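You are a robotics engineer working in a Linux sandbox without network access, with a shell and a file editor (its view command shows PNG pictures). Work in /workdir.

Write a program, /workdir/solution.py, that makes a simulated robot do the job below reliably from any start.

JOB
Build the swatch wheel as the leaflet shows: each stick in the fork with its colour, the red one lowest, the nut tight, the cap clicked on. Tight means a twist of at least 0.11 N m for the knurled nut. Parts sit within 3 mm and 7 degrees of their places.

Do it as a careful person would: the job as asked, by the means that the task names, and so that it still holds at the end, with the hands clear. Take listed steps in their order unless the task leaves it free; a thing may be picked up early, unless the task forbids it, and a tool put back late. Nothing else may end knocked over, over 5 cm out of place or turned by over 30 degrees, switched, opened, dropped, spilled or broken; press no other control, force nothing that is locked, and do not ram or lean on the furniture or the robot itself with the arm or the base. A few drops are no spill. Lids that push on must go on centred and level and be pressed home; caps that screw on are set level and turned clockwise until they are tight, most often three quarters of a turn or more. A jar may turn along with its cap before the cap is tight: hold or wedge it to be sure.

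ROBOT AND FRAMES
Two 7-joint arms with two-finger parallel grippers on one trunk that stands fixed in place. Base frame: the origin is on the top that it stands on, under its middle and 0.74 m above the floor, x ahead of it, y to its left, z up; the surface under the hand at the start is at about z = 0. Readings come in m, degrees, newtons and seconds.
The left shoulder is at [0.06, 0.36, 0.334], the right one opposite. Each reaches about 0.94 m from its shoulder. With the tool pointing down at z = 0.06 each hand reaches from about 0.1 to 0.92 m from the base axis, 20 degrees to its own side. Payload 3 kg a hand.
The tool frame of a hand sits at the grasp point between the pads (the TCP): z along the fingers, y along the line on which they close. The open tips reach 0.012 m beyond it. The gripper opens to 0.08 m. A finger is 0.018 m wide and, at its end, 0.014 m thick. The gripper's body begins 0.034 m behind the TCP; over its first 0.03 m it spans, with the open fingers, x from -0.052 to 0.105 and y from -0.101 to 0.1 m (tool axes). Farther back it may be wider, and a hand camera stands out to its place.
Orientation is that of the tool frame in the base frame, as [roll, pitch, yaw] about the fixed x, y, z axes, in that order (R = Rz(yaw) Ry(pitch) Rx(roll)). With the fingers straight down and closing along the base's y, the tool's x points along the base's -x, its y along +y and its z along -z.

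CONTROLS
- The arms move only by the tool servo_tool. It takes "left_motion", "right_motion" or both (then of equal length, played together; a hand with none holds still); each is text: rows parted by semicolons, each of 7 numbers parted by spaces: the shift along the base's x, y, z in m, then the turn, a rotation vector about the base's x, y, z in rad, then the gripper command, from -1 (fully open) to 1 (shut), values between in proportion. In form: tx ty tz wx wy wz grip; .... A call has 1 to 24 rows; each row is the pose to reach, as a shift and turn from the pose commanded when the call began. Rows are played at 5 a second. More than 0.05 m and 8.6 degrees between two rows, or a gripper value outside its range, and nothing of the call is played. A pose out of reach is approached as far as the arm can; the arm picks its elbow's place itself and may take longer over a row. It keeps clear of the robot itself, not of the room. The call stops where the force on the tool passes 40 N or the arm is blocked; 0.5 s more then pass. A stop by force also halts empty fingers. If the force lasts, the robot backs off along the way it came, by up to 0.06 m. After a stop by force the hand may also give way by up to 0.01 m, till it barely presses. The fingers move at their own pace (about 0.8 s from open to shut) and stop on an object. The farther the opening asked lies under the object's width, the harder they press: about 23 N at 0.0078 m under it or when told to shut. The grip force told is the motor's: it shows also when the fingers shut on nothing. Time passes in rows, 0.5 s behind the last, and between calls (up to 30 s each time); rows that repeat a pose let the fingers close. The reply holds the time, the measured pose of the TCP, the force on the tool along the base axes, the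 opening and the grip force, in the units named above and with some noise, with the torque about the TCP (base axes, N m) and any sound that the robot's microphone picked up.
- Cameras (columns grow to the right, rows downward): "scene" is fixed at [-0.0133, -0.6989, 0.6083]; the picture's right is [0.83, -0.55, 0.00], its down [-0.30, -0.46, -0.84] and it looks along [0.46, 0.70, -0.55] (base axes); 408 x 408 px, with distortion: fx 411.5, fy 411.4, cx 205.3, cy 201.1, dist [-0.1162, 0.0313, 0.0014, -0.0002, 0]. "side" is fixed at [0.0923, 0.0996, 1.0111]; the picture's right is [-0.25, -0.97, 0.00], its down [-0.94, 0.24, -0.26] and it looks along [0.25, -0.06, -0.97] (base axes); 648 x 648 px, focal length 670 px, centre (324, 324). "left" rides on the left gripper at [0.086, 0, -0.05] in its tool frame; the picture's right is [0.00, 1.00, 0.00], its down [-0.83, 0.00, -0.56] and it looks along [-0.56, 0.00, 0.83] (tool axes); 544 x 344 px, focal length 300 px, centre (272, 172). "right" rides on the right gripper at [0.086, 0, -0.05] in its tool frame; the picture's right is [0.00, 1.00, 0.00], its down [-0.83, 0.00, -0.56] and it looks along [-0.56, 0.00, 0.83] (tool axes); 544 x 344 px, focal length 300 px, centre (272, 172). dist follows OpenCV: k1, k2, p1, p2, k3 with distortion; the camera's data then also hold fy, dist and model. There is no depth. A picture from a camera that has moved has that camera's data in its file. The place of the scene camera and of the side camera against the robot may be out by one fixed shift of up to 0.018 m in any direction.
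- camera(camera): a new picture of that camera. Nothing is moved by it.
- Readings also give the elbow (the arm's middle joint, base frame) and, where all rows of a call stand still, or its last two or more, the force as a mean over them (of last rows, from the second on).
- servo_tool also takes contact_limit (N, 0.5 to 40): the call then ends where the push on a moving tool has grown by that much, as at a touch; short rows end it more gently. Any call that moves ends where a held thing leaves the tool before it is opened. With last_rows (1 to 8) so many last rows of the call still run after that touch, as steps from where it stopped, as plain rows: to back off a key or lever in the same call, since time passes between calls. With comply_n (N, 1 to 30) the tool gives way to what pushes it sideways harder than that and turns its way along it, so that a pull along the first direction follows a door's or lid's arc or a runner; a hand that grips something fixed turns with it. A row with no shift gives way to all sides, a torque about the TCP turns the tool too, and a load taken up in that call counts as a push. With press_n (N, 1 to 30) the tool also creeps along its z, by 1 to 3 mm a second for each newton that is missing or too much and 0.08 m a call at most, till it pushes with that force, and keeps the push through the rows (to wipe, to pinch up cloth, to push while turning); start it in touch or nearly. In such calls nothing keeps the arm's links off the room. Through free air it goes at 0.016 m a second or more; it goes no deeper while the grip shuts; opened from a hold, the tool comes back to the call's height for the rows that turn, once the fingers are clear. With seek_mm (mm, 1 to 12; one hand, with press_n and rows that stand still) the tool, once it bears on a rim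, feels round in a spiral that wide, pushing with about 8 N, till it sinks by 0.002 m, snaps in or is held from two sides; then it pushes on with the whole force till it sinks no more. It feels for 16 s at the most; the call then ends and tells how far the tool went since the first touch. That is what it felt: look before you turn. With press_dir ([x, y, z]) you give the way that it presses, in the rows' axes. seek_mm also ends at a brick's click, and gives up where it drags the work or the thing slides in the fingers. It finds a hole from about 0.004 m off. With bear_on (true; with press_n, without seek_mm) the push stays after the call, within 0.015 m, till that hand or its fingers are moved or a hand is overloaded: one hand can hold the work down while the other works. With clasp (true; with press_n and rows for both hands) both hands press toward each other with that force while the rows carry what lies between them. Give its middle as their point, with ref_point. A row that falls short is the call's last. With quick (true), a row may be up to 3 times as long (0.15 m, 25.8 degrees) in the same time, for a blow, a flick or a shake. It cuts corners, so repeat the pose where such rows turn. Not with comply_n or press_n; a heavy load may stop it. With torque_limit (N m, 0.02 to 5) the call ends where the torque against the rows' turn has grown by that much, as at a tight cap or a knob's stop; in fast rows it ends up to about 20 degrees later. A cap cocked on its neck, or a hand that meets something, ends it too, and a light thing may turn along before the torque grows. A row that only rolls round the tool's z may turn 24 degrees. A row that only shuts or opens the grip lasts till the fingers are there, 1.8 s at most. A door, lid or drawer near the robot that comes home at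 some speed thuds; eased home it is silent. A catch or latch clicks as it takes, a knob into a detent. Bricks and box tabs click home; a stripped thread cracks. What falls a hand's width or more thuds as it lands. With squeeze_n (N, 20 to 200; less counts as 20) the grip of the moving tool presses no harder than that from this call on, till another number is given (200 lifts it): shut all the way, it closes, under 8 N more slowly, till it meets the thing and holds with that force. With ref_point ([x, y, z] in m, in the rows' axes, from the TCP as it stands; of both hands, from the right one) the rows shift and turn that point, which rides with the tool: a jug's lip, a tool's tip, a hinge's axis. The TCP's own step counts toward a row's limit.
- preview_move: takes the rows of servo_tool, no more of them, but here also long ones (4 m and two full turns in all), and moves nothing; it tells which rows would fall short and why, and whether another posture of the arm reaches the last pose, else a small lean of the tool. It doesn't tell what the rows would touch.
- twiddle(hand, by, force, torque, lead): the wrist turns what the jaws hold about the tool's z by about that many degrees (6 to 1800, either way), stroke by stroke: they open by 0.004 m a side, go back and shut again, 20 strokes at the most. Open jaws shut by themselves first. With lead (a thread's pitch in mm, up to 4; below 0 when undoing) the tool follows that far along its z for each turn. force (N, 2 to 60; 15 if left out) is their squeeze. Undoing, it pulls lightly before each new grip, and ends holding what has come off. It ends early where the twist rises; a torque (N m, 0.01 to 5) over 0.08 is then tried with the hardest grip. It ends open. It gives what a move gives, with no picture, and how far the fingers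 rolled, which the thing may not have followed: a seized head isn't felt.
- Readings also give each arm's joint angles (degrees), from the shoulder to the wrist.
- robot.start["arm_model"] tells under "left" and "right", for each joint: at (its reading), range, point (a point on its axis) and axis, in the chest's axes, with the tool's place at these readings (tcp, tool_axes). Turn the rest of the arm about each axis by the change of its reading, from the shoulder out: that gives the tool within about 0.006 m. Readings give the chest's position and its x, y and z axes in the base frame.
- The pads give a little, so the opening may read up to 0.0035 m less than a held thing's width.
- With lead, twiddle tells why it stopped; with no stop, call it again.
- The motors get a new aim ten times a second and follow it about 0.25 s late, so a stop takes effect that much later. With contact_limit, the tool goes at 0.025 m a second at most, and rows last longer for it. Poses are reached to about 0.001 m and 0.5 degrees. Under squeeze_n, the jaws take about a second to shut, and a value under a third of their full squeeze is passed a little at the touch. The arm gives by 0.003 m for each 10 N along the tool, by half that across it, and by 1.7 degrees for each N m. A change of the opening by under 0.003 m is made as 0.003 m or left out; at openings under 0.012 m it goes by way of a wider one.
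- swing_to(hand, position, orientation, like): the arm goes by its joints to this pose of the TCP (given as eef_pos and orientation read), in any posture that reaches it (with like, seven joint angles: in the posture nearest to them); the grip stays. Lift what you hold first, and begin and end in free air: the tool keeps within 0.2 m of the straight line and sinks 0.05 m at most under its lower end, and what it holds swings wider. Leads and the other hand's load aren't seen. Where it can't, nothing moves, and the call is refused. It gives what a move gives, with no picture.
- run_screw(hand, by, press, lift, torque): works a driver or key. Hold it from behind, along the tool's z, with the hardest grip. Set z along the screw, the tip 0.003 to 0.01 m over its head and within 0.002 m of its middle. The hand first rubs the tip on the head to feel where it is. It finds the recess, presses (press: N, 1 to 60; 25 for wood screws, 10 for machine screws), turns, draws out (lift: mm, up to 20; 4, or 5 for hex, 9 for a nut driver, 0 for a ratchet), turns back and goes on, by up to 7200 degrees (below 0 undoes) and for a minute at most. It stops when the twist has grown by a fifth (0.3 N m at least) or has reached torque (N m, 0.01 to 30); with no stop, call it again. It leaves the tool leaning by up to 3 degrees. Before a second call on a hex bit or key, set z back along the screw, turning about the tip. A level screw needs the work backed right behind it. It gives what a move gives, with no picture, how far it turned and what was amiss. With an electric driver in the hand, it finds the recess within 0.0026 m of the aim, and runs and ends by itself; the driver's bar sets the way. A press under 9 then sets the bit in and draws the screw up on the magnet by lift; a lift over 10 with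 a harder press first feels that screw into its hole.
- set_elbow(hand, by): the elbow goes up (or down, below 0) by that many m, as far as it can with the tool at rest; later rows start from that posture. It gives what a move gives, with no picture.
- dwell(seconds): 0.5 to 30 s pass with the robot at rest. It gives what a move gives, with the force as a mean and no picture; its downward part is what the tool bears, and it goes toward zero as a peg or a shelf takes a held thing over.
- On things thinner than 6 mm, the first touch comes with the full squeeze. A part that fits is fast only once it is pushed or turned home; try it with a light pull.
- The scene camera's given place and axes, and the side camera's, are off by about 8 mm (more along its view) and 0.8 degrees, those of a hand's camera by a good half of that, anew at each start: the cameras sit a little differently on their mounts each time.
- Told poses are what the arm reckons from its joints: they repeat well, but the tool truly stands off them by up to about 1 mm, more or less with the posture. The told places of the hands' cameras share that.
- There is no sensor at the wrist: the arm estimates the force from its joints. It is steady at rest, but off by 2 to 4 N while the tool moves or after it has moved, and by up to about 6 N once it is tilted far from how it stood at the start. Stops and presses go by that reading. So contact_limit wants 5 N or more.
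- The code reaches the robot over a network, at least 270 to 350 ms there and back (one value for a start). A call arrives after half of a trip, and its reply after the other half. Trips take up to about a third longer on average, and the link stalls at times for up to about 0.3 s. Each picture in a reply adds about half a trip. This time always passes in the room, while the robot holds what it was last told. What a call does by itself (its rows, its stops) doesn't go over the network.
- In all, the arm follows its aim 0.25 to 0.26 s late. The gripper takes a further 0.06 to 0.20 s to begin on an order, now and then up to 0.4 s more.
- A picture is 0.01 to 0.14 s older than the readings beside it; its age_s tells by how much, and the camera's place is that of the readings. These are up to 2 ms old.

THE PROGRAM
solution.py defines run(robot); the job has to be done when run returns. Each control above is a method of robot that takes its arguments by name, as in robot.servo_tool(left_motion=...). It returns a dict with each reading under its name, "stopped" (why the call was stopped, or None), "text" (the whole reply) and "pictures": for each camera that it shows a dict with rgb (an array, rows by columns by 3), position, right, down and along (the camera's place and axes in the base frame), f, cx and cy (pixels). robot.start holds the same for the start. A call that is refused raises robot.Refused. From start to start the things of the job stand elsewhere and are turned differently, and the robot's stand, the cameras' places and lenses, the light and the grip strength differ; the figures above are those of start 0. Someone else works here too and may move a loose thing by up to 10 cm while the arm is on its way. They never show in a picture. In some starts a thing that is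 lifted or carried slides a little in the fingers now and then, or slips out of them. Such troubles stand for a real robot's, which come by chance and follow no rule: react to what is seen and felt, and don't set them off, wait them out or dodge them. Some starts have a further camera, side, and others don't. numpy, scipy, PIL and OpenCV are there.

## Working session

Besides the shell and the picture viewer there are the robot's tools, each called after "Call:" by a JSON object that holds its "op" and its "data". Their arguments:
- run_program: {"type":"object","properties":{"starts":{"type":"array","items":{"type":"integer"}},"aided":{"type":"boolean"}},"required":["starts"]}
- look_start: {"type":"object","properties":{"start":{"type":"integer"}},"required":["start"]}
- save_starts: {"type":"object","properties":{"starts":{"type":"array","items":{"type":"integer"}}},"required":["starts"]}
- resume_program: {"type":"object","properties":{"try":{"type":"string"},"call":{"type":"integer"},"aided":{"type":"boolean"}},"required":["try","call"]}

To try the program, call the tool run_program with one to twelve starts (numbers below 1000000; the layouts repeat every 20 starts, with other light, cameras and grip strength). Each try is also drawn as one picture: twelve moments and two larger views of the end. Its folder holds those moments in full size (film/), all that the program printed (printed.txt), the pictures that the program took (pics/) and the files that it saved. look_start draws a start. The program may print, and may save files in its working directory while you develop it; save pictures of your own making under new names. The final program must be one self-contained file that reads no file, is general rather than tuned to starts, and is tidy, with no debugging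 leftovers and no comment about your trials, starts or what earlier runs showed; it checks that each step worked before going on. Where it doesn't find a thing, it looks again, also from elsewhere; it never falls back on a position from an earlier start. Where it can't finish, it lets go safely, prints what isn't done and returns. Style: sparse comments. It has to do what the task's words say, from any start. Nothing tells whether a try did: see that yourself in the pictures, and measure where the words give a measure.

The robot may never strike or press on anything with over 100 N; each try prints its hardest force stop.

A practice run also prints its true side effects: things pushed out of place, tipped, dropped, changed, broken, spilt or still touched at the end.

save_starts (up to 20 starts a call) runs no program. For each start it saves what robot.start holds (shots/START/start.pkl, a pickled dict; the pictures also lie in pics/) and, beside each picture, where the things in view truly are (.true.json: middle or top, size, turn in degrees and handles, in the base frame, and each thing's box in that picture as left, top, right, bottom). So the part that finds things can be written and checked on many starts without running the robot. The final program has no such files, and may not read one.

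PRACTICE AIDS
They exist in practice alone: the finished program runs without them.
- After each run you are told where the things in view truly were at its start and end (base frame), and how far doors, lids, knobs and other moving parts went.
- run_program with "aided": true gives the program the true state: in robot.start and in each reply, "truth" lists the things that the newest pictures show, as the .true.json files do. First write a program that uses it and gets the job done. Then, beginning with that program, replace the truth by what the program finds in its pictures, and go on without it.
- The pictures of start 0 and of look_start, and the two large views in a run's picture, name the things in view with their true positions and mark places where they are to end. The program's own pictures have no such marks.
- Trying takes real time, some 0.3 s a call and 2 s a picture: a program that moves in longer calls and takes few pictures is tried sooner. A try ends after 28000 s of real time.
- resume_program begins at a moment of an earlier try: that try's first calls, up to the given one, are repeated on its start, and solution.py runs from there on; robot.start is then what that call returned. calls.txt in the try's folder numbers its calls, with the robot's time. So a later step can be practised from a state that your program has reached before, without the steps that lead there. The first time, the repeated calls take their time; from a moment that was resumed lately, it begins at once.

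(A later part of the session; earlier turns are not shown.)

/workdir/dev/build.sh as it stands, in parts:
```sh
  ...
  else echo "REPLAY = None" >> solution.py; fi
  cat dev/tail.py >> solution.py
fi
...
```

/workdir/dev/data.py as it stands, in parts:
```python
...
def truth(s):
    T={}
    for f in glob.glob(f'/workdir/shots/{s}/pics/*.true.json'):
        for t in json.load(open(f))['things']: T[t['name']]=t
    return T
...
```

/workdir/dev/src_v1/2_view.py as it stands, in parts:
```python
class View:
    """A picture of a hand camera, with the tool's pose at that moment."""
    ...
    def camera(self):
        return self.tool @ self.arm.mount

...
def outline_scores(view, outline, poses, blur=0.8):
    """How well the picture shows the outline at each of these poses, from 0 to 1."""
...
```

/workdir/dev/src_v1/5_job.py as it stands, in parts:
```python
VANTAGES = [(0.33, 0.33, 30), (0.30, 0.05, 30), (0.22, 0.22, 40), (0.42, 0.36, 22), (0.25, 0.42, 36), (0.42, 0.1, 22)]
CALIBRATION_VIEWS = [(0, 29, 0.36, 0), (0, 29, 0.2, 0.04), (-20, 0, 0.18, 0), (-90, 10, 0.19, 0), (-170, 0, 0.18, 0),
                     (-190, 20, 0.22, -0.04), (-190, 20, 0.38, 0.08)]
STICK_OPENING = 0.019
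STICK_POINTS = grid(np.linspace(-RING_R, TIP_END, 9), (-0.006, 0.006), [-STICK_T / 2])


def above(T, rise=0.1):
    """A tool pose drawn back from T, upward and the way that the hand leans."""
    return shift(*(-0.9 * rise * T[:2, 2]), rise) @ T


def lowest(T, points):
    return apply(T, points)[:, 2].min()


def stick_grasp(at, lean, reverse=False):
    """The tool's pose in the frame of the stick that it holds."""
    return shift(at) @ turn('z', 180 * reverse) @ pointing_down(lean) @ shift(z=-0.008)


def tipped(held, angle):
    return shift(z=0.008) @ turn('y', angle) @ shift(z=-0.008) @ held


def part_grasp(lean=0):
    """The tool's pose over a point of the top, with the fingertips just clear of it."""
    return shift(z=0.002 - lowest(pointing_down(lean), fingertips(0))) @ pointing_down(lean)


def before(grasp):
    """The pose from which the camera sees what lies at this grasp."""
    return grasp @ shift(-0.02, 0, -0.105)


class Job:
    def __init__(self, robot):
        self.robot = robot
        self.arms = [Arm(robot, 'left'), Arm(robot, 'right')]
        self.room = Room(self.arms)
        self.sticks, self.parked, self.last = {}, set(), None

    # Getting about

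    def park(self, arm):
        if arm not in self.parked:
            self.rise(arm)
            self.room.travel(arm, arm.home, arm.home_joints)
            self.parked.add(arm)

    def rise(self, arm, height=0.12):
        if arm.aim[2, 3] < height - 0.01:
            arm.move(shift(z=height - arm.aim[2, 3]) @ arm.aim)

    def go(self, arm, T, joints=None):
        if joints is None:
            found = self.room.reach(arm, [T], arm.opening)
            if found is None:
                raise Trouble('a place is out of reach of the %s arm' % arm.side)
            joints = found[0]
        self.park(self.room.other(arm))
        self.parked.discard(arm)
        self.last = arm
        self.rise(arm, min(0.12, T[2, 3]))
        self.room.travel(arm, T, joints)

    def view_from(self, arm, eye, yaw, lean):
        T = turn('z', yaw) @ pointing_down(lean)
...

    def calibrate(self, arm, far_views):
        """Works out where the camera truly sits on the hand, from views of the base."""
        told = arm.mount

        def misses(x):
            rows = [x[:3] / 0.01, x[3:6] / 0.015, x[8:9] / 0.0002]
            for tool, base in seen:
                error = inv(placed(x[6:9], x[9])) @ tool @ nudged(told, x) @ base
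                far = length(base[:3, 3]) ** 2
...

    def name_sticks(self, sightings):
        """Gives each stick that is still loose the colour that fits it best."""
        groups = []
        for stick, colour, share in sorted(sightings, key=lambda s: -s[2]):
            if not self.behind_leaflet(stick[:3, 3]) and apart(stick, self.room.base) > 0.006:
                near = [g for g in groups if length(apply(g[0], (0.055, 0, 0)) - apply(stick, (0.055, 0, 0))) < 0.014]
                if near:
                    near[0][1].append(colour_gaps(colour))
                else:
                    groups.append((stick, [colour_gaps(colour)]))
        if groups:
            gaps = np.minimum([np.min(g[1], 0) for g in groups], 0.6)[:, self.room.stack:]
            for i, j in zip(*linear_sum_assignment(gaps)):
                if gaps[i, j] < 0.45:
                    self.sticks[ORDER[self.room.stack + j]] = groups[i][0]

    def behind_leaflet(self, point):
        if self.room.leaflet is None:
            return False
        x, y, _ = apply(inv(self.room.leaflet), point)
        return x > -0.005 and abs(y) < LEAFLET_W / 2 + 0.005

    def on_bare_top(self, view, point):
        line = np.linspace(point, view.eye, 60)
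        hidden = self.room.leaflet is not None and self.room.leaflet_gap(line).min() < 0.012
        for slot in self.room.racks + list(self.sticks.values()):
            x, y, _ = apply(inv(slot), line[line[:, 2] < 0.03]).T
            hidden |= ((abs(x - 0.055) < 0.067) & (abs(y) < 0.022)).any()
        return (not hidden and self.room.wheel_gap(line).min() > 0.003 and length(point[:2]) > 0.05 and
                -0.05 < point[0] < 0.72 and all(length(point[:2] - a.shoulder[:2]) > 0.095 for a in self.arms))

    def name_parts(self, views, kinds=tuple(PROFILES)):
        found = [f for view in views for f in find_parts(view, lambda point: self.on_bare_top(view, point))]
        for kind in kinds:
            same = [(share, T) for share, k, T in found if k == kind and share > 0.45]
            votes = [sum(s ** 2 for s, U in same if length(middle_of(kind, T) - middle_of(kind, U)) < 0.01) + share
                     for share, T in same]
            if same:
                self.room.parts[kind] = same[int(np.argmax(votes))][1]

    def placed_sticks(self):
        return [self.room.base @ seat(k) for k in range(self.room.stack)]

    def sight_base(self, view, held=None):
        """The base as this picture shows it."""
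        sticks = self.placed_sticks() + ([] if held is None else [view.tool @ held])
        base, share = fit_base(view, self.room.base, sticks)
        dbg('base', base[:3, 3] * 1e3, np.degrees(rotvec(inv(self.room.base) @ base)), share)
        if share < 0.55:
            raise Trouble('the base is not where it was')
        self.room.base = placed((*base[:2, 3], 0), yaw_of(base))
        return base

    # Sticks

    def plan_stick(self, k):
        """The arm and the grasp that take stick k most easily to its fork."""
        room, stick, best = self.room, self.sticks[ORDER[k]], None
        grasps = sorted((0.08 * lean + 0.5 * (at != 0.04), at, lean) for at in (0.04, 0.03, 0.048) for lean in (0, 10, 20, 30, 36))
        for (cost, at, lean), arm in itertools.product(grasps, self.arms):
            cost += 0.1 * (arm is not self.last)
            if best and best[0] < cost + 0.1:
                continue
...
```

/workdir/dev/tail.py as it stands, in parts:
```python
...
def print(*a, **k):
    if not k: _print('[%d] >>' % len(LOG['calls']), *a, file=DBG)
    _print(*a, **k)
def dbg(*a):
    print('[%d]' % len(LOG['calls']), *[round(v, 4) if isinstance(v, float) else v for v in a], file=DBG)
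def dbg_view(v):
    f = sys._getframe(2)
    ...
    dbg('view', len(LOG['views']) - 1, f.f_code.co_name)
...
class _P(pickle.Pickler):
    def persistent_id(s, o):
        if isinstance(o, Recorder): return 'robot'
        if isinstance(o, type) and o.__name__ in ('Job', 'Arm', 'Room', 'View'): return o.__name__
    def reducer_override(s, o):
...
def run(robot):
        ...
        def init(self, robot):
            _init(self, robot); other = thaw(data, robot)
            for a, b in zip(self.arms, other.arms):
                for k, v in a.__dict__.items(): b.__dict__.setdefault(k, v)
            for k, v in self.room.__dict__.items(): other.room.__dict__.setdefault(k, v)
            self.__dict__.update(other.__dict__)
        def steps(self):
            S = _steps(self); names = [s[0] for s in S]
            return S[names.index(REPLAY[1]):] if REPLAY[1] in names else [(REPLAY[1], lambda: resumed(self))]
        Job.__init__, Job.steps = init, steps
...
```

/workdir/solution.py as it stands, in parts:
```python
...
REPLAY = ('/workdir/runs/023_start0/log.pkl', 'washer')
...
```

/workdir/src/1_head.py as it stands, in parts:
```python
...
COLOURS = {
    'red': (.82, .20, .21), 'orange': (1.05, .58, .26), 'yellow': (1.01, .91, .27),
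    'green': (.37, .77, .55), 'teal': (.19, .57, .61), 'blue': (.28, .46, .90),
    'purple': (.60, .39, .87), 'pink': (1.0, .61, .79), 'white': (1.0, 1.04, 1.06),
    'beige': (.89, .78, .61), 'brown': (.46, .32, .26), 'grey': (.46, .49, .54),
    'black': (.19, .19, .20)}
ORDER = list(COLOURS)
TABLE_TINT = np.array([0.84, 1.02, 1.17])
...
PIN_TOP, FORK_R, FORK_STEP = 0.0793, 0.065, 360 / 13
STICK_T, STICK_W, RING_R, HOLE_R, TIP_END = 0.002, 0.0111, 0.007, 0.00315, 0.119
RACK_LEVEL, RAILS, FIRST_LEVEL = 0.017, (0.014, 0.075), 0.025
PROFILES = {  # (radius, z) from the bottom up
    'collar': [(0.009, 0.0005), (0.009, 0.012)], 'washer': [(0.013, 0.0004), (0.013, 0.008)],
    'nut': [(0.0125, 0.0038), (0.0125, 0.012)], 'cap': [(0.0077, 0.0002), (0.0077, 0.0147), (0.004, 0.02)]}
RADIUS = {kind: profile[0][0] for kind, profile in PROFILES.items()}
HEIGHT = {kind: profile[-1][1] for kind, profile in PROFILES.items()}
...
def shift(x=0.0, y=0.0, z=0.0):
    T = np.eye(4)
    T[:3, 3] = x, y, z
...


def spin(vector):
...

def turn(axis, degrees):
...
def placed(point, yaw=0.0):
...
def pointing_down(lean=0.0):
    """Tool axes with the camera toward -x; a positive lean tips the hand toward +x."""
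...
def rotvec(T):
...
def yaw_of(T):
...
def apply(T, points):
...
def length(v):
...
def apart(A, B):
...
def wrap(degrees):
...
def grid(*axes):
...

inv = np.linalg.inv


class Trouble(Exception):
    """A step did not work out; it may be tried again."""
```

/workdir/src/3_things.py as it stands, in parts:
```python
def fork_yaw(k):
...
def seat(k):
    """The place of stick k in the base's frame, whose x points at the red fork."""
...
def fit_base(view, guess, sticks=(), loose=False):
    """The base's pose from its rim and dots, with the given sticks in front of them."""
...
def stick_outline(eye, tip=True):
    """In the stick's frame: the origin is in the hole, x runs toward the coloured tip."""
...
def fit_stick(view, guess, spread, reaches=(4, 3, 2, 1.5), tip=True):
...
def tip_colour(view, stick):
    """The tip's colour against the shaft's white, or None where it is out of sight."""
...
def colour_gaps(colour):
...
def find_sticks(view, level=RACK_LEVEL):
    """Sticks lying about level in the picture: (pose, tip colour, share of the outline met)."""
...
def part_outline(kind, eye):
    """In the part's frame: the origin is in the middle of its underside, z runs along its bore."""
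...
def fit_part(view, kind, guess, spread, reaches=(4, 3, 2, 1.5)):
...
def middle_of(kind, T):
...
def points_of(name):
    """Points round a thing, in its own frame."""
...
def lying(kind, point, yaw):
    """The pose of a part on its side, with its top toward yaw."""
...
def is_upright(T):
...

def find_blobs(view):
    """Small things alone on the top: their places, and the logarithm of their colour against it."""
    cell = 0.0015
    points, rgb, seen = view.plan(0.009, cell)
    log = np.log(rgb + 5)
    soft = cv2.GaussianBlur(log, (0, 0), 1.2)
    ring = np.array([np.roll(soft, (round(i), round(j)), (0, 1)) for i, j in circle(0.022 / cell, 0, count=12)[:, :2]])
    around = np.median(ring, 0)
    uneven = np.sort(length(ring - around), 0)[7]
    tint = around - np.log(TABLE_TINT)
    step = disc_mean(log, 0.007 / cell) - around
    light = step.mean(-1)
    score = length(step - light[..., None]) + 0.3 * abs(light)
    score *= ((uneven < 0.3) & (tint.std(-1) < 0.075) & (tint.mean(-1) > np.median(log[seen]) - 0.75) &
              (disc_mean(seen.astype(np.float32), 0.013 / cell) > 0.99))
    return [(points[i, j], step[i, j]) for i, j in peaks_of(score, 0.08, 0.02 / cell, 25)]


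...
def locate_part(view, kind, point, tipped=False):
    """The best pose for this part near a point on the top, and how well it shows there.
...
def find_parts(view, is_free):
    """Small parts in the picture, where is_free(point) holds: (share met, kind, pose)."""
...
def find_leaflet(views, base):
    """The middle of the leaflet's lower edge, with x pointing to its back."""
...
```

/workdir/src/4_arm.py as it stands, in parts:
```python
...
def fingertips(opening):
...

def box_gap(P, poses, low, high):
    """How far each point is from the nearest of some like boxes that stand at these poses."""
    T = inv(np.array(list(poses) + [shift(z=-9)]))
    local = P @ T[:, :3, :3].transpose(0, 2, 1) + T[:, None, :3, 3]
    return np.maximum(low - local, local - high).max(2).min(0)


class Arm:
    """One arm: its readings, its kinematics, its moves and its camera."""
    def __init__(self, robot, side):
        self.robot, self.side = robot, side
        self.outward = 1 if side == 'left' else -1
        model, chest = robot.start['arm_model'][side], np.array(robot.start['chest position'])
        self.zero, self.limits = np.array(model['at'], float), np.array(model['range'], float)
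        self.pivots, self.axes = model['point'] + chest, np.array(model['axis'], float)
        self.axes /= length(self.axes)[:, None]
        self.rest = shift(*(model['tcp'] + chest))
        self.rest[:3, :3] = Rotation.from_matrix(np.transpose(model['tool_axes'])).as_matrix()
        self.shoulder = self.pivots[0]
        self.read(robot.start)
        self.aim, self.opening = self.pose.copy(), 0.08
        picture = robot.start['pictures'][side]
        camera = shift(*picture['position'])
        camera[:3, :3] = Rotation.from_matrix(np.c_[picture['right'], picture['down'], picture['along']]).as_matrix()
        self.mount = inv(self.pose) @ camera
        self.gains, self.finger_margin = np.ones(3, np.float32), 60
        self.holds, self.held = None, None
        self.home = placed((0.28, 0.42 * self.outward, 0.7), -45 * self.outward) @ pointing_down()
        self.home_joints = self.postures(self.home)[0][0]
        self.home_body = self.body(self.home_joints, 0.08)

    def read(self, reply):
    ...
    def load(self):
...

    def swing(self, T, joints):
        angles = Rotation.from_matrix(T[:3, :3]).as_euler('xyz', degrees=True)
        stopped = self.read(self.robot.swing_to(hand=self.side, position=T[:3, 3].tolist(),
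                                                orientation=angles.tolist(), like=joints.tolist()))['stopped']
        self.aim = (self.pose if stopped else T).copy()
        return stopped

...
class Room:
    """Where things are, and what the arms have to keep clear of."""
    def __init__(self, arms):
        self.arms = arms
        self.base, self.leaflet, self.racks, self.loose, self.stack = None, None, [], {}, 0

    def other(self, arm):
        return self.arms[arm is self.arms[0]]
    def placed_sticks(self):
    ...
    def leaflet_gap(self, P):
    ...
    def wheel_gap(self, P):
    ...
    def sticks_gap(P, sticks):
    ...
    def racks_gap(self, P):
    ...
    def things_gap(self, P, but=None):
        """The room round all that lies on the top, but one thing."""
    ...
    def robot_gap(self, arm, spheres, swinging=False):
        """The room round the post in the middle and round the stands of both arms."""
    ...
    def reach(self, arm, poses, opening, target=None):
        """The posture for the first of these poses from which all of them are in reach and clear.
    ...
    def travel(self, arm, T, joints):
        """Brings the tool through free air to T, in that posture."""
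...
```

```bash
cd /workdir; python3 - <<'E'
old=open('src/5_job.py').read()
def cut(a,b): return old[old.index(a):old.index(b)]
# ---------------- Room: getting about
p='src/4_arm.py'; s=open(p).read()
s=s.replace("self.base, self.leaflet, self.racks, self.loose, self.stack = None, None, [], {}, 0\n","self.base, self.leaflet, self.racks, self.loose, self.stack = None, None, [], {}, 0\n        self.parked, self.last = set(), arms[0]\n")
s=s.rstrip('\n')+'''

    def park(self, arm):
        if arm not in self.parked:
            arm.rise()
            self.travel(arm, arm.home, arm.home_joints)
            self.parked.add(arm)

    def go(self, arm, T, joints=None):
        """Takes the arm to T, with the other one out of its way."""
        if joints is None:
            found = self.reach(arm, [T], arm.opening)
            if found is None:
                raise Trouble('a place is out of reach of the %s arm' % arm.side)
            joints = found[0]
        self.park(self.other(arm))
        self.parked.discard(arm)
        self.last = arm
        arm.rise()
        self.travel(arm, T, joints)


'''
s=s.replace('''    def swing(self, T, joints):''','''    def rise(self):
        if self.aim[2, 3] < 0.1:
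            self.move(above(self.aim, 0.12 - self.aim[2, 3]))

    def swing(self, T, joints):''')
s=s.replace('''def box_gap(P''','''def above(T, rise=0.1):
    """A tool pose drawn back from T, upward and the way that the hand leans."""
    return shift(*(-0.9 * rise * T[:2, 2]), rise) @ T


def lowest(T, points):
    return apply(T, points)[:, 2].min()


def box_gap(P''')
open(p,'w').write(s)

look='''VANTAGES = [(0.33, 0.33, 30), (0.30, 0.05, 30), (0.22, 0.22, 40), (0.42, 0.36, 22), (0.25, 0.42, 36), (0.42, 0.1, 22)]
CALIBRATION_VIEWS = [(0, 29, 0.36, 0), (0, 29, 0.2, 0.04), (-20, 0, 0.18, 0), (-90, 10, 0.19, 0), (-170, 0, 0.18, 0),
                     (-190, 20, 0.22, -0.04), (-190, 20, 0.38, 0.08)]


class Lookout:
    """Finds things with the hands' cameras and notes their places in the room."""

    def __init__(self, room):
        self.room, self.arms = room, room.arms

    def view_from(self, arm, eye, yaw, lean):
        T = turn('z', yaw) @ pointing_down(lean)
        self.room.go(arm, shift(*(eye - apply(T, arm.mount[:3, 3]))) @ T)
        arm.move(opening=None if arm.holds else 0.08)
        return arm.look()

    def overviews(self, vantages=VANTAGES):
        for (x, y, lean), arm in itertools.product(vantages, self.arms):
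            try:
                yield self.view_from(arm, np.array([x, y * arm.outward, 0.5]), 0, lean)
            except Trouble as trouble:
                print('A view is left out:', trouble)

    def views_of(self, point, height, count=2):
        """Views of a point from several sides, from about this height."""
        options, sides = [], []
        for arm, yaw, lean in itertools.product(self.arms, range(0, 360, 45), (28, 12, 45)):
            T = turn('z', yaw) @ pointing_down(lean)
            axis = (T @ arm.mount)[:3, 2]
            eye = np.r_[point[:2], 0] + axis * height / axis[2]
            found = self.room.reach(arm, [shift(*(eye - apply(T, arm.mount[:3, 3]))) @ T], 0.08)
            if found and not self.hidden(point, eye):
                options.append((found[1] + abs(lean - 28) / 30 + 0.3 * (arm is not self.room.last), arm, eye, yaw, lean))
        for _, arm, eye, yaw, lean in sorted(options, key=lambda o: o[0]):
            if len(sides) < count and all(abs(wrap(yaw - side)) > 60 for side in sides):
                try:
                    yield self.view_from(arm, eye, yaw, lean)
                    sides.append(yaw)
                except Trouble as trouble:
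                    print('A view is left out:', trouble)

    def hidden(self, point, eye):
        return self.room.leaflet is not None and self.room.leaflet_gap(np.linspace(point, eye, 60)).min() < 0.008

    def survey(self):
        room = self.room
        for arm in self.arms:
            arm.move(shift(-0.03, 0, 0.39 - arm.aim[2, 3]) @ arm.aim)
        views, more = [], self.overviews()
        for view in more:
            if not any(v.arm is view.arm for v in views):
                cast = np.median(view.rgb.reshape(-1, 3), 0) / TABLE_TINT
                view.arm.gains = (cast.mean() / cast).astype(np.float32)
            views.append(view)
            bases = [b for b in map(find_base, views[::-1]) if b is not None] if len(views) >= 4 else []
            if bases:
                break
        else:
            raise Trouble('the base is nowhere to be seen')
        room.base = placed((*bases[0][:2, 3], 0), yaw_of(bases[0]))
        room.leaflet = find_leaflet(views, room.base)
        for arm in self.arms[::-1]:
            self.calibrate(arm, views)
        room.leaflet = find_leaflet(views, room.base)
        dbg('leaflet', room.leaflet[:3, 3], yaw_of(room.leaflet))
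        sightings = [s for view in views for s in find_sticks(view)]
        while True:
            self.name_sticks(sightings)
            room.racks = [T for name, T in room.loose.items() if name in COLOURS]
            self.name_parts(views)
            view = next(more, None) if len(room.loose) < len(COLOURS) + len(PROFILES) else None
            if view is None:
                break
            views.append(view)
            sightings += find_sticks(view)
        dbg('found', *['%s %s' % (c, (T[:3, 3] * 1e3).round()) for c, T in room.loose.items()])

'''+cut("    def calibrate(","    def name_sticks(")+'''    def name_sticks(self, sightings):
        """Gives each stick that is still loose the colour that fits it best."""
        room, groups = self.room, []
        for stick, colour, share in sorted(sightings, key=lambda s: -s[2]):
            if not self.behind_leaflet(stick[:3, 3]) and apart(stick, room.base) > 0.006:
                near = [g for g in groups if length(apply(g[0], (0.055, 0, 0)) - apply(stick, (0.055, 0, 0))) < 0.014]
                if near:
                    near[0][1].append(colour_gaps(colour))
                else:
                    groups.append((stick, [colour_gaps(colour)]))
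        if groups:
            gaps = np.minimum([np.min(g[1], 0) for g in groups], 0.6)[:, room.stack:]
            for i, j in zip(*linear_sum_assignment(gaps)):
                if gaps[i, j] < 0.45:
                    room.loose[ORDER[room.stack + j]] = groups[i][0]

'''+cut("    def behind_leaflet(","    def on_bare_top(")+'''    def on_bare_top(self, view, point):
        room, line = self.room, np.linspace(point, view.eye, 120)
        sticks = [T for name, T in room.loose.items() if name in COLOURS]
        gap = min(room.wheel_gap(line).min(), room.sticks_gap(line, sticks).min() - 0.002,
                  room.racks_gap(line - (0, 0, 0.006)).min())
        return (gap > 0.003 and not self.hidden(point, view.eye) and length(point[:2]) > 0.05 and
                -0.05 < point[0] < 0.72 and all(length(point[:2] - a.shoulder[:2]) > 0.095 for a in self.arms))

    def name_parts(self, views, kinds=tuple(PROFILES)):
        found = [f for view in views for f in find_parts(view, lambda point: self.on_bare_top(view, point))]
        for kind in kinds:
            same = [(share, T) for share, k, T in found if k == kind and share > 0.45]
            votes = [sum(s ** 2 for s, U in same if length(middle_of(kind, T) - middle_of(kind, U)) < 0.01) + share
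                     for share, T in same]
            if same:
                self.room.loose[kind] = same[int(np.argmax(votes))][1]

    def search(self, name, point):
        """Looks for a thing round a point, then all over."""
        room, views, sightings = self.room, [], []
        room.loose.pop(name, None)
        for view in itertools.chain(self.views_of(point, 0.3), self.overviews()):
            views.append(view)
            if name in COLOURS:
                sightings += find_sticks(view) + find_sticks(view, TABLE_LEVEL)
                self.name_sticks(sightings)
            else:
                self.name_parts(views, [name])
            if name in room.loose:
                dbg('search found', name, room.loose[name][:3, 3] * 1e3)
                return
        raise Trouble('the %s is nowhere to be seen' % title(name))

    def sight_base(self, view, sticks=()):
        """The base as this picture shows it, behind the placed sticks and these."""
        base, share = fit_base(view, self.room.base, self.room.placed_sticks() + list(sticks))
        dbg('base', base[:3, 3] * 1e3, np.degrees(rotvec(inv(self.room.base) @ base)), share)
        if share < 0.55:
            raise Trouble('the base is not where it was')
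        self.room.base = placed((*base[:2, 3], 0), yaw_of(base))
        return base

    def sight(self, view, name):
        """Checks that a loose thing is where it was, and refines its pose."""
        guess = self.room.loose[name]
        if name in COLOURS:
            T, share = fit_stick(view, guess, (0.003, 0.003, 0.0005, 0.2, 0.2, 2), (8, 5, 3, 2, 1.5))
            dbg('stick', name, (inv(guess) @ T)[:3, 3] * 1e3, share, tip_colour(view, T))
        else:
            T, share = locate_part(view, name, middle_of(name, guess))
            dbg('part', name, T[:3, 3] * 1e3, (T - guess)[:3, 3] * 1e3, share)
        if share < (0.7 if name in COLOURS else 0.4):
            raise Trouble('the %s is not where it was' % title(name))
        self.room.loose[name] = T
        if name in PROFILES and T[:3, 2] @ guess[:3, 2] < 0.95:
            raise Trouble('the %s lies another way' % name)


'''
open('src/5_look.py','w').write(look)

plan='''Grasp = namedtuple('Grasp', 'cost pose lean shallow')  # pose: of the tool, in the thing's footing
Plan = namedtuple('Plan', 'cost arm grasp pick goal place')  # pick, place: postures above both ends


def opening_for(name):
    return 0.019 if name in COLOURS else 2 * RADIUS[name] + 0.014


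def footing(name, T):
    """The frame in which grasps are given: a stick's own, or a level one under a part."""
    if name in COLOURS:
        return T
    x, y, z = middle_of(name, T)
    if is_upright(T):
        return shift(x, y, T[2, 3])
    return placed((x, y, z - RADIUS[name]), np.degrees(np.arctan2(T[1, 2], T[0, 2])))


def stick_grasp(at, lean, reverse=False, shallow=False):
    """A shallow grasp is for a stick that lies on something: the fingertips rest on that too."""
    pose = shift(at) @ turn('z', 180 * reverse) @ pointing_down(lean) @ shift(z=-0.008)
    if shallow:
        pose = shift(z=-lowest(pose, fingertips(0))) @ pose
    return Grasp(0.08 * abs(lean) * (1 + 3 * shallow) + 0.5 * (at != 0.04) + 0.5 * reverse + 1.5 * shallow, pose, lean, shallow)


def part_grasp(yaw, lean=0):
    pose = turn('z', yaw) @ pointing_down(lean)
    return Grasp(0.04 * abs(lean), shift(z=0.002 - lowest(pose, fingertips(0))) @ pose, lean, False)


def threading_poses(base, k, held):
    """The tool's poses with stick k high over the pin, and as low as the fingers can go."""
    drop = max(0.0, -lowest(inv(held), fingertips(STICK_W))) + 0.0005
    return [base @ placed((0, 0, z), fork_yaw(k)) @ inv(held) for z in (0.115, seat(k)[2, 3] + drop)]


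class Planner:
    """Chooses arms, grasps and free places."""

    def __init__(self, room):
        self.room, self.failures = room, Counter()

    def best(self, name, grasps, sequel):
        """The easiest plan; sequel(arm, grasp, held) gives the (cost, pose, posture) of its other end."""
        room, best = self.room, None
        thing = room.loose[name]
        options = [(grasp.cost + 0.1 * (arm is not room.last) + 1.5 * self.failures[name, arm.side, grasp.lean], arm, grasp)
                   for grasp in grasps for arm in room.arms]
        for cost, arm, grasp in sorted(options, key=lambda o: o[0]):
            if best and best.cost < cost + 0.15:
                break
            T = footing(name, thing) @ grasp.pose
            pick = room.reach(arm, [above(T), T], opening_for(name), name)
            if pick and (not best or cost + pick[1] < best.cost):
                place = sequel(arm, grasp, inv(T) @ thing)
                if place and (not best or cost + max(pick[1], place[0]) < best.cost):
                    best = Plan(cost + max(pick[1], place[0]), arm, grasp, pick[0], *place[1:])
        return best

    def fitting(self, name):
        """A plan to take a thing to the pin when its turn comes, or None."""
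        room, stack = self.room, self.room.stack
        room.stack = ORDER.index(name) if name in COLOURS else 0 if name == 'collar' else len(ORDER)
        try:
            return self.threading(name) if name in COLOURS else self.centring(name)
        finally:
            room.stack = stack

    def threading(self, name):
        def sequel(arm, grasp, held):
            poses = threading_poses(room.base, room.stack, held)
            found = room.reach(arm, poses, 0.016, name)
            return found and (found[1], poses[0], found[0])

        room = self.room
        way_up = apply(room.loose[name], points_of(name)) + (0, 0, 0.01)
        if room.sticks_gap(way_up, room.placed_sticks()).min() < 0.003:
            return None
        grasps = [stick_grasp(at, lean, False, shallow) for at in (0.04, 0.03, 0.048)
                  for lean, shallow in ((0, False), (10, False), (20, False), (30, False), (36, False), (0, True))]
        return self.best(name, grasps, sequel)

    def centring(self, name):
        def sequel(arm, grasp, held):
            if (arm, grasp.lean) not in hubs:
                hubs[arm, grasp.lean] = self.over_hub(name, arm, grasp.lean)
            return hubs[arm, grasp.lean]

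        hubs, leans = {}, (0, 15) if name in ('collar', 'washer') else [0]
        if is_upright(self.room.loose[name]):
            return self.best(name, [part_grasp(yaw, lean) for yaw in range(0, 360, 20) for lean in leans], sequel)

    def over_hub(self, name, arm, lean):
        options = []
        for yaw in (0, -30, -60, -90, -120, -150):
            T = shift(*self.room.base[:2, 3], 0.11) @ part_grasp(yaw * arm.outward, lean).pose
            found = self.room.reach(arm, [T, shift(z=-0.058) @ T], 0.04, name)
            if found:
                options.append((found[1] + 0.002 * abs(yaw), T, found[0]))
        return min(options, key=lambda o: o[0], default=None)

    def standing(self, name, sequel=None):
        """A plan to tip a lying part up until it falls on its underside."""
        def upright(arm, grasp, held):
            return self.setting_down(name, arm, held, -24 if grasp.lean > 0 else 48)

        grasps = [part_grasp(yaw, lean) for yaw, lean in ((0, 44), (180, -22))]
        return self.best(name, [g._replace(pose=shift(0.002) @ g.pose, cost=0) for g in grasps], sequel or upright)

    def moving(self, name):
        """A plan to put a thing where it is easier to take."""
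        def sequel(arm, grasp, held):
            return self.setting_down(name, arm, held, grasp.lean)

        leans = (0, 15, 30, 40, 50, -15, -24)
        if name in COLOURS:
            return self.best(name, [stick_grasp(*g) for g in itertools.product(
                (0.04, 0.03, 0.05, 0.06, 0.0), leans, (False, True), (False, True))], sequel)
        yaws = range(0, 360, 10) if is_upright(self.room.loose[name]) else (0, 180)
        return self.best(name, [part_grasp(yaw, lean) for yaw in yaws for lean in leans], sequel)

    def free_gap(self, name, P):
        room = self.room
        return np.min([room.things_gap(P, name), room.leaflet_gap(P) - 0.03, length(P[:, :2] - room.base[:2, 3]) - TIP_END,
                       room.robot_gap(room.last, np.c_[P, np.zeros(len(P))]) - 0.04], 0)

    def setting_down(self, name, arm, held, lean):
        """Where this arm can lay down what it holds, so that it is easy to take again: (cost, pose, posture)."""
        room = self.room
        points = grid(np.arange(0.15, 0.6, 0.03), np.arange(-0.42, 0.43, 0.03), [0])
        gaps = self.free_gap(name, points)
        near = np.min([length(points[:, :2] - a.shoulder[:2]) for a in room.arms], 0)
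        start = room.loose[name] if name in room.loose else arm.pose
        merit = (3 * np.minimum(gaps, 0.07) - 0.3 * length(points[:, :2] - start[:2, 3]) -
                 2 * abs(near - np.clip(near, 0.33, 0.52)) - (gaps < 0.03))
        body = apply(held, points_of(name))
        for i, yaw in itertools.product(np.argsort(-merit)[:40], (0, 45, -45, 90, -90, 135, -135, 180)):
            T = turn('z', yaw) @ pointing_down(lean)
            middle = apply(T, body).mean(0)
            T = shift(*(points[i, :2] - middle[:2]), 0.0006 - lowest(T, np.vstack([body, fingertips(0)]))) @ T
            if self.free_gap(name, apply(T, body) * (1, 1, 0)).min() > 0.018:
                found = room.reach(arm, [above(T), T], opening_for(name), name)
                if found and found[1] < 2 and self.is_handy(name, at_rest(name, T @ held)):
                    return found[1], T, found[0]
        return None

    def is_handy(self, name, T):
        loose, self.room.loose = self.room.loose, {**self.room.loose, name: T}
        failures, self.failures = self.failures, Counter()
        try:
            if name in PROFILES and not is_upright(T):
                plan = self.standing(name, lambda arm, grasp, held: (0, None, None))
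            else:
                plan = self.fitting(name)
            return plan is not None and plan.cost < plan.grasp.cost + 1.5
        finally:
            self.room.loose, self.failures = loose, failures


'''
open('src/6_plan.py','w').write(plan)

job='''def tipped(held, angle):
    """A held stick after its ring has been pushed up, about the pads."""
    pivot = held @ shift(inv(held)[0, 3])
    return shift(*pivot[:3, 3]) @ turn('y', angle) @ shift(*-pivot[:3, 3]) @ held


class Job:
    def __init__(self, robot):
        self.robot = robot
        self.room = Room([Arm(robot, 'left'), Arm(robot, 'right')])
        self.lookout, self.planner = Lookout(self.room), Planner(self.room)
        self.subject = None

    # Taking and letting go

    def take(self, name, plan):
        def at_thing():
            return footing(name, room.loose[name]) @ grasp.pose

        room, arm, grasp = self.room, plan.arm, plan.grasp
        dbg('PLAN', name, arm.side, round(plan.cost, 2), 'lean', grasp.lean, grasp.pose[:3, 3] * 1e3, plan.pick, plan.place)
        self.subject = name, arm.side, grasp.lean
        room.go(arm, above(at_thing()), plan.pick)
        arm.move(opening=opening_for(name) + 0.004 * (name in COLOURS and grasp.pose[0, 3] < 0.01), rest=2)
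        self.lookout.sight(arm.look(), name)
        arm.go_on(above(at_thing(), 0.025))
        self.lookout.sight(arm.look(), name)
        arm.go_on(at_thing(), contact_limit=8)
        if grasp.shallow:
            arm.move(arm.aim @ shift(z=0.0025), contact_limit=8)
        arm.move(opening=0.0)
        narrowest, widest = (0.007, 0.015) if name in COLOURS else (2 * RADIUS[name] - 0.005, 2 * RADIUS[name] + 0.002)
        if not narrowest < arm.width < widest:
            raise Trouble('the fingers missed the %s' % title(name))
        thing = room.loose.pop(name)
        arm.holds, arm.held, arm.lean = name, inv(arm.pose) @ thing, grasp.lean
        arm.held[1, 3] -= apply(arm.held, (grasp.pose[0, 3], 0, 0) if name in COLOURS else (0, 0, HEIGHT[name] / 2))[1]
        arm.move(shift(z=0.02) @ arm.aim, step=0.01, rest=0)
        arm.move(above(at := arm.aim, 0.08))
        self.check_held(arm)

    def check_held(self, arm):
        if arm.width < 0.004:
            raise Trouble('the %s slipped out of the fingers' % title(arm.holds))

    def carry(self, arm, T, joints):
        self.room.go(arm, T, joints)
        arm.move()
        self.check_held(arm)

    def release(self, arm, gap=0.008):
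        arm.move(opening=arm.width + gap)
        arm.holds = None

    def set_down(self, arm, T, joints):
        name = arm.holds
        self.carry(arm, above(T), joints)
        arm.go_on(above(T, 0.01))
        arm.move(T, contact_limit=8)
        self.check_held(arm)
        self.room.loose[name] = at_rest(name, arm.pose @ arm.held)
        self.release(arm, 0.014)
        arm.move(above(arm.aim))

    def make_ready(self, name):
        """Moves a thing, or stands it up, until there is a plan to fit it. Gives that plan."""
        for _ in range(4):
            plan = self.planner.fitting(name)
            if plan and plan.cost < 5:
                return plan
            lies = name in PROFILES and not is_upright(self.room.loose[name])
            move = lies and self.planner.standing(name) or self.planner.moving(name)
            if not move or (plan and plan.cost < move.cost + 3):
                break
            self.take(name, move)
            self.set_down(move.arm, move.goal, move.place)
            self.lookout.sight(move.arm.look(), name)
        if not plan:
            raise Trouble('the %s cannot be reached' % title(name))
        return plan

    # Sticks

    def sight_held_stick(self, arm):
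        view = arm.look()
        stick, share = fit_stick(view, view.tool @ arm.held, (0.003, 0.001, 0.002, 1.0, 3, 1.0), (8, 5, 3, 2, 1.5), tip=False)
        dbg('held', (inv(view.tool @ arm.held) @ stick)[:3, 3] * 1e3, np.degrees(rotvec(inv(view.tool @ arm.held) @ stick)), share)
        if share < 0.4:
            raise Trouble('the stick is not in the fingers as it was')
        arm.held = inv(view.tool) @ stick

    def tipped_by(self, arm):
        view, angles = arm.look(), np.arange(-2, 16, 0.5)
        outline = stick_outline(apply(inv(view.tool @ arm.held), view.eye), tip=False)
        scores = outline_scores(view, outline[outline[:, 0] < 0.02], [view.tool @ tipped(arm.held, a) for a in angles])
        dbg('tipped', angles[scores.argmax()], scores.max(), scores[angles > 5].max())
        return angles[scores.argmax()]

    def thread_stick(self, k, arm):
        def over_pin(z, ahead):
            return base @ placed((0, 0, z), fork_yaw(k)) @ shift(ahead) @ inv(arm.held)

        eye = apply(inv(arm.held), arm.mount[:3, 3])
        ahead = max(0.0, 0.045 + 0.07 * eye[0] / eye[2])
        for attempt, offset in enumerate((0, 0, 0.0009, -0.0009, 0.0016, -0.0016)):
            if attempt:
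                arm.go_on(threading_poses(self.room.base, k, arm.held)[0])
            base = self.lookout.sight_base(arm.look(), [arm.pose @ arm.held])
            arm.go_on(over_pin(PIN_TOP + 0.007, ahead), rest=2)
            self.sight_held_stick(arm)
            arm.go_on(over_pin(PIN_TOP + 0.003, offset))
            dbg('hover', (inv(base) @ arm.pose @ arm.held)[:3, 3] * 1e3)
            stopped = arm.move(over_pin(PIN_TOP - 0.005, offset), step=0.002, contact_limit=6)
            self.check_held(arm)
            angle = self.tipped_by(arm)
            if not stopped and angle < 4:
                break
            arm.move(shift(z=0.012) @ arm.aim, rest=0)
            arm.held = tipped(arm.held, angle)
        else:
            raise Trouble('the stick does not go on the pin')
        arm.move(threading_poses(base, k, arm.held)[1], contact_limit=8)
        self.release(arm, 0.006)
        arm.move(shift(z=0.125 - arm.aim[2, 3]) @ arm.aim)

    def stick_is_seated(self, k, view):
        """Whether the stick lies in its fork. Its ring may still hang on the pin: the washer takes it down."""
        place = self.lookout.sight_base(view, [self.room.base @ seat(k)]) @ seat(k)
        lifts = grid(np.arange(0, 0.04, 0.0015), np.arange(0, 0.016, 0.0015), (-1.4, -0.7, 0, 0.7, 1.4))
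        poses = [place @ placed((0, 0, ring), yaw) @ spin((0, (ring - fork) / FORK_R, 0)) for ring, fork, yaw in lifts]
        scores = outline_scores(view, stick_outline(apply(inv(place), view.eye)), poses)
        home = scores[lifts[:, 1] < 0.005].max()
        dbg('seated', lifts[scores.argmax()] * [1e3, 1e3, 1], home, scores.max())
        return home > max(0.4, scores.max() - 0.05)

    def add_stick(self, colour):
        k, plan = ORDER.index(colour), self.make_ready(colour)
        self.take(colour, plan)
        self.carry(plan.arm, threading_poses(self.room.base, k, plan.arm.held)[0], plan.place)
        self.thread_stick(k, plan.arm)
        if not self.stick_is_seated(k, plan.arm.look()):
            print('not seated')
        self.room.stack += 1

    # Round parts

    def sight_held_part(self, view):
        """Updates the part's pose in the tool's frame, as it may have slid in the fingers."""
        arm = view.arm
        kind, guess = arm.holds, view.tool @ arm.held
        poses = [view.tool @ shift(x, 0, z) @ arm.held for x, z in grid(np.arange(-12, 13) * 6e-4, np.arange(-3, 8) * 1e-3)]
        best = poses[outline_scores(view, part_outline(kind, apply(inv(guess), view.eye)), poses).argmax()]
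        T, share = fit_part(view, kind, best, (0.002, 0.0005, 0.002, 0.3, 5, 0.01), (3, 2, 1.5, 1.5))
        dbg('held free', kind, (inv(guess) @ T)[:3, 3] * 1e3, np.degrees(rotvec(inv(guess) @ T)), share)
        if length(middle_of(kind, T) - middle_of(kind, guess)) < 0.002 and T[:3, 2] @ guess[:3, 2] > 0.997:
            T, share = fit_part(view, kind, guess, (0.0003, 0.0005, 0.0002, 0.1, 0.2, 0.01), (5, 3, 2, 1.5))
            dbg('held near', kind, (inv(guess) @ T)[:3, 3] * 1e3, np.degrees(rotvec(inv(guess) @ T)), share)
        if share < 0.4:
            raise Trouble('the %s is not in the fingers as it was' % kind)
        arm.held = inv(view.tool) @ T

    def bring_to_pin(self, kind):
        """Holds the part just over the pin. Gives the arm, and the base's pose turned like the part."""
        plan = self.make_ready(kind)
        arm = plan.arm
        self.take(kind, plan)
        arm.held = shift(*arm.held[:3, 3]) @ inv(pointing_down(plan.grasp.lean))
        self.carry(arm, plan.goal, plan.place)
        view = arm.look()
        base = self.lookout.sight_base(view)
        self.sight_held_part(view)
        hub = base @ turn('z', yaw_of(arm.pose @ arm.held) - yaw_of(base))
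        arm.go_on(hub @ shift(z=PIN_TOP + 0.005) @ inv(arm.held), rest=2)
        self.sight_held_part(arm.look())
        arm.go_on(hub @ shift(z=PIN_TOP + 0.002) @ inv(arm.held))
        return arm, hub

    def add_ring(self, kind):
        arm, hub = self.bring_to_pin(kind)
        if arm.move(hub @ shift(z=0.034 if kind == 'collar' else 0.0505) @ inv(arm.held), contact_limit=10):
            print('the %s does not go on the pin' % kind)
        dbg_view(View(self.robot.camera(camera=arm.side)['pictures'][arm.side], arm))
        self.release(arm)
        arm.move(shift(z=0.125 - arm.aim[2, 3]) @ arm.aim)
        arm.look()

    def add_nut(self, kind):
        arm, hub = self.bring_to_pin(kind)
        self.more(arm, hub)

    def more(self, arm, hub):
        pass

    # The whole job

    def recover(self, name):
        """Empties the hand and finds the thing again."""
        room, arm = self.room, self.room.last
        self.planner.failures[self.subject] += 1
        point = room.loose[name][:3, 3] if name in room.loose else arm.pose[:3, 3] * (1, 1, 0)
        if arm.holds and arm.width > 0.004:
            arm.rise()
            place = self.planner.setting_down(arm.holds, arm, arm.held, arm.lean)
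            if not place:
                raise Trouble('there is no free place for the %s' % title(arm.holds))
            self.set_down(arm, *place[1:])
            point = place[1][:3, 3]
        elif arm.aim[2, 3] < 0.1:
            self.release(arm, 0.01 * (arm.opening == 0))
        arm.holds = None
        self.lookout.search(name, point)

    def steps(self):
        names = ['collar'] + ORDER + ['washer', 'nut', 'cap']
        adders = [self.add_ring] + [self.add_stick] * len(ORDER) + [self.add_ring, self.add_nut]
        return ([('survey', None, lambda _: self.lookout.survey())] +
                [('ready ' + name, name, self.make_ready) for name in names] +
                [(name, name, add) for name, add in zip(names, adders)])

    def attempt(self, label, name, step):
        for _ in range(5):
            try:
                return step(name)
            except Trouble as trouble:
                print('Trying again:', trouble)
                self.recover(name)
        raise Trouble('gave up')

    def build(self):
        for step in self.steps():
            self.attempt(*step)


def run(robot):
    job = Job(robot)
    try:
        job.build()
    except Trouble as trouble:
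        print('Not finished:', trouble)
'''
job=job.replace("arm.move(above(at := arm.aim, 0.08))","arm.move(above(arm.aim, 0.08))")
open('src/7_job.py','w').write(job)
import os; os.remove('src/5_job.py')

p='src/4_arm.py'; s=open(p).read()
s=s.replace('''    def rise(self):''','''    def go_on(self, T, **options):
        """A straight move that has to arrive."""
        stopped = self.move(T, **options)
        if stopped:
            raise Trouble('the %s hand did not get through: %s' % (self.side, stopped))

    def rise(self):''')
s=s.replace("self.holds, self.held = None, None\n","self.holds, self.held, self.lean = None, None, 0\n")
open(p,'w').write(s)
p='src/3_things.py'; s=open(p).read()
s=s.replace('''def find_blobs(view):''','''def at_rest(name, T):
    """How a thing will lie once it is let go at T, just over the top."""
    if name in COLOURS:
        return placed((*T[:2, 3], TABLE_LEVEL), yaw_of(T))
    if is_upright(T):
        return shift(*T[:2, 3])
    return lying(name, middle_of(name, T), np.degrees(np.arctan2(T[1, 2], T[0, 2])))


def find_blobs(view):''')
open(p,'w').write(s)
p='src/1_head.py'; s=open(p).read()
s=s.replace("RACK_LEVEL, RAILS, FIRST_LEVEL = 0.017, (0.014, 0.075), 0.025","TABLE_LEVEL, RACK_LEVEL, FIRST_LEVEL, RAILS = 0.001, 0.017, 0.025, (0.014, 0.075)")
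s=s.replace("inv = np.linalg.inv\n","def title(name):\n    return name + ' stick' if name in COLOURS else name\n\n\ninv = np.linalg.inv\n")
open(p,'w').write(s)
p='dev/tail.py'; s=open(p).read()
s=s.replace("('Job', 'Arm', 'Room', 'View')","('Job', 'Arm', 'Room', 'View', 'Lookout', 'Planner')")
s=s.replace("""            for a, b in zip(self.arms, other.arms):
                for k, v in a.__dict__.items(): b.__dict__.setdefault(k, v)
            for k, v in self.room.__dict__.items(): other.room.__dict__.setdefault(k, v)
""","""            for a, b in list(zip(self.room.arms, other.room.arms)) + [(getattr(self, n), getattr(other, n)) for n in ('room', 'lookout', 'planner')]:
                for k, v in a.__dict__.items(): b.__dict__.setdefault(k, v)
""").replace("[(REPLAY[1], lambda: resumed(self))]","[(REPLAY[1], None, lambda _: resumed(self))]")
open(p,'w').write(s)
E
cat > dev/t4.py <<'E'
from off import *
W=pickle.load(open('/workdir/dev/world.pkl','rb'))
def make(s):
    rb=types.SimpleNamespace(start=start(s)); job=Job(rb); room=job.room; T=truth(s)
    room.base=placed((*W[s]['base'][:2,3],0),180); room.leaflet=W[s]['leaf']
    room.loose={n.split()[0]:placed((*t['centre'][:2],.017),t['yaw'])@shift(-.0555) for n,t in T.items() if 'stick' in n}
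    room.racks=list(room.loose.values())
    room.loose.update({n.split()[1]:shift(*t['centre'][:2]) for n,t in T.items() if 'stick' not in n})
    if W[s]['cap'] is not None and room.leaflet_gap(W[s]['cap'][None,:3,3])[0]>0: room.loose['cap']=at_rest('cap',W[s]['cap'])
    return job
def desc(p): return '%s%d%s%s(%.1f)'%(p.arm.side[0],p.grasp.lean,'s'*p.grasp.shallow,'@%.0f'%(p.grasp.pose[0,3]*1e3) if p.grasp.pose[0,3]>.01 and p.cost>3 else '',p.cost)
if __name__=='__main__':
  for s in map(int,sys.argv[1:]) if sys.argv[1:] else range(20):
    t0=time.time(); job=make(s); room=job.room; P=job.planner; out=[]
    for name in ['collar']+ORDER+['washer','nut','cap']:
        if name not in room.loose: continue
        o=[]
        for _ in range(4):
            plan=P.fitting(name)
            if plan and plan.cost<5: break
            lies=name in PROFILES and not is_upright(room.loose[name])
            move=lies and P.standing(name) or P.moving(name)
            if not move or (plan and plan.cost<move.cost+3): break
            held=inv(footing(name,room.loose[name])@move.grasp.pose)@room.loose[name]
            room.loose[name]=at_rest(name,move.goal@held); o.append(desc(move)+'>%s'%(room.loose[name][:2,3]*100).round().astype(int))
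        if o or not plan or plan.cost>3: out.append('| %s %s %s'%(name,' '.join(o),desc(plan) if plan else 'NONE!!'))
    print(s,' '.join(out),'%.0fs'%(time.time()-t0),flush=True)
E
cd dev; export OMP_NUM_THREADS=1 OPENBLAS_NUM_THREADS=1; python3 t4.py 0 1 2 3 4 5 6 7 8 9 > /tmp/a.txt 2>&1 & python3 t4.py 10 11 12 13 14 15 16 17 18 19 > /tmp/b.txt 2>&1; wait; cat /tmp/a.txt /tmp/b.txt
```

```text
0 | washer l50(2.4)>[45 33] l0(0.0) | cap l-22(1.7)>[ 54 -39] r0(0.1) 7s
1 | nut r40(2.5)>[ 48 -30] r0(0.1) | cap r-22(3.2)>[ 51 -42] r0(0.1) 21s
2 | green r-24(3.1)>[33 12] l0s(1.6) | grey l-24(3.1)>[28  5] l0s(2.0) | black r15(2.2)>[43 34] l0s(1.8) | washer l-15(0.8)>[18 -3] l0(0.1) | cap r-24(2.3)>[57 26] l44(0.7)>[57 27] l0(0.1) 13s
3 | yellow l40@65(3.8)>[35 29] r0s(2.6) | blue  r30@44(3.2) | brown  l36@45(3.8) | nut r15(0.8)>[ 48 -42] r0(0.1) | cap l-22(0.5)>[18 -3] l0(0.0) 12s
4 | orange  l20@43(3.1) | washer l-24(3.0)>[18  3] l0(0.1) | cap r-22(0.6)>[ 54 -36] r0(0.1) 7s
5 | orange  r36@45(3.9) | teal  r36@53(4.6) | purple  r36@45(3.4) | pink  r36@45(3.9) | beige  r36@53(4.4) | black r40@45(3.6)>[ 35 -35] l0s@30(3.2) 8s
6  2s
7 | black r15(1.4)>[38  2] l0s(1.6) | washer l-24(2.7)>[18 -3] l0(0.1) | nut l-24(1.8)>[39 36] r0(1.3) | cap r-22(4.7)>[ 48 -39] r0(0.7) 27s
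8 | collar l50(2.5)>[21  6] r0(0.1) | nut r50(4.1)>[18 -3] l0(0.0) | cap l0(0.7)>[ 50 -14] r-22(1.2)>[ 54 -18] r0(0.1) 11s
9 | orange l0(2.1)>[ 42 -27] r0s(1.6) | purple l0s(2.4)>[22  4] l0s(1.5) 9s
10 | cap r-22(5.0)>[18 -6] l0(0.0) 4s
11 | nut l-15(0.7)>[21  6] r0(0.1) 7s
12 | collar r-24(1.7)>[33 18] r0(0.4) 5s
13 | washer l40(1.7)>[45 33] l0(0.0) 8s
14 | collar r-24(1.3)>[21  3] l0(0.0) | red  l10@49(3.9) | yellow  l20@43(4.4) | nut l-24(1.2)>[21 -6] l0(0.0) | cap r-22(4.5)>[ 39 -27] r0(0.3) 14s
15 | black  r10@31(4.8) | washer l-15(0.7)>[57 24] l0(0.2) | nut l-24(1.2)>[21 -3] l0(0.2) | cap  NONE!! 11s
16 | grey l0(0.0)>[45 18] l0s(1.8) | black  r10@41(4.5) | cap r15(0.9)>[ 47 -33] r-22(0.2)>[ 48 -33] r0(0.1) 7s
17 | washer r-24(2.4)>[48 36] l0(0.0) | nut l-24(1.5)>[21 -6] l0(0.0) | cap  NONE!! 6s
18 | washer l30(1.3)>[39 33] l15(0.9) | cap  NONE!! 26s
19 | collar r-24(2.2)>[18  3] l0(0.1) | black r15(1.4)>[ 47 -29] l0s@30(3.2) | nut r50(3.9)>[ 42 -18] l0(0.5) 13s
```

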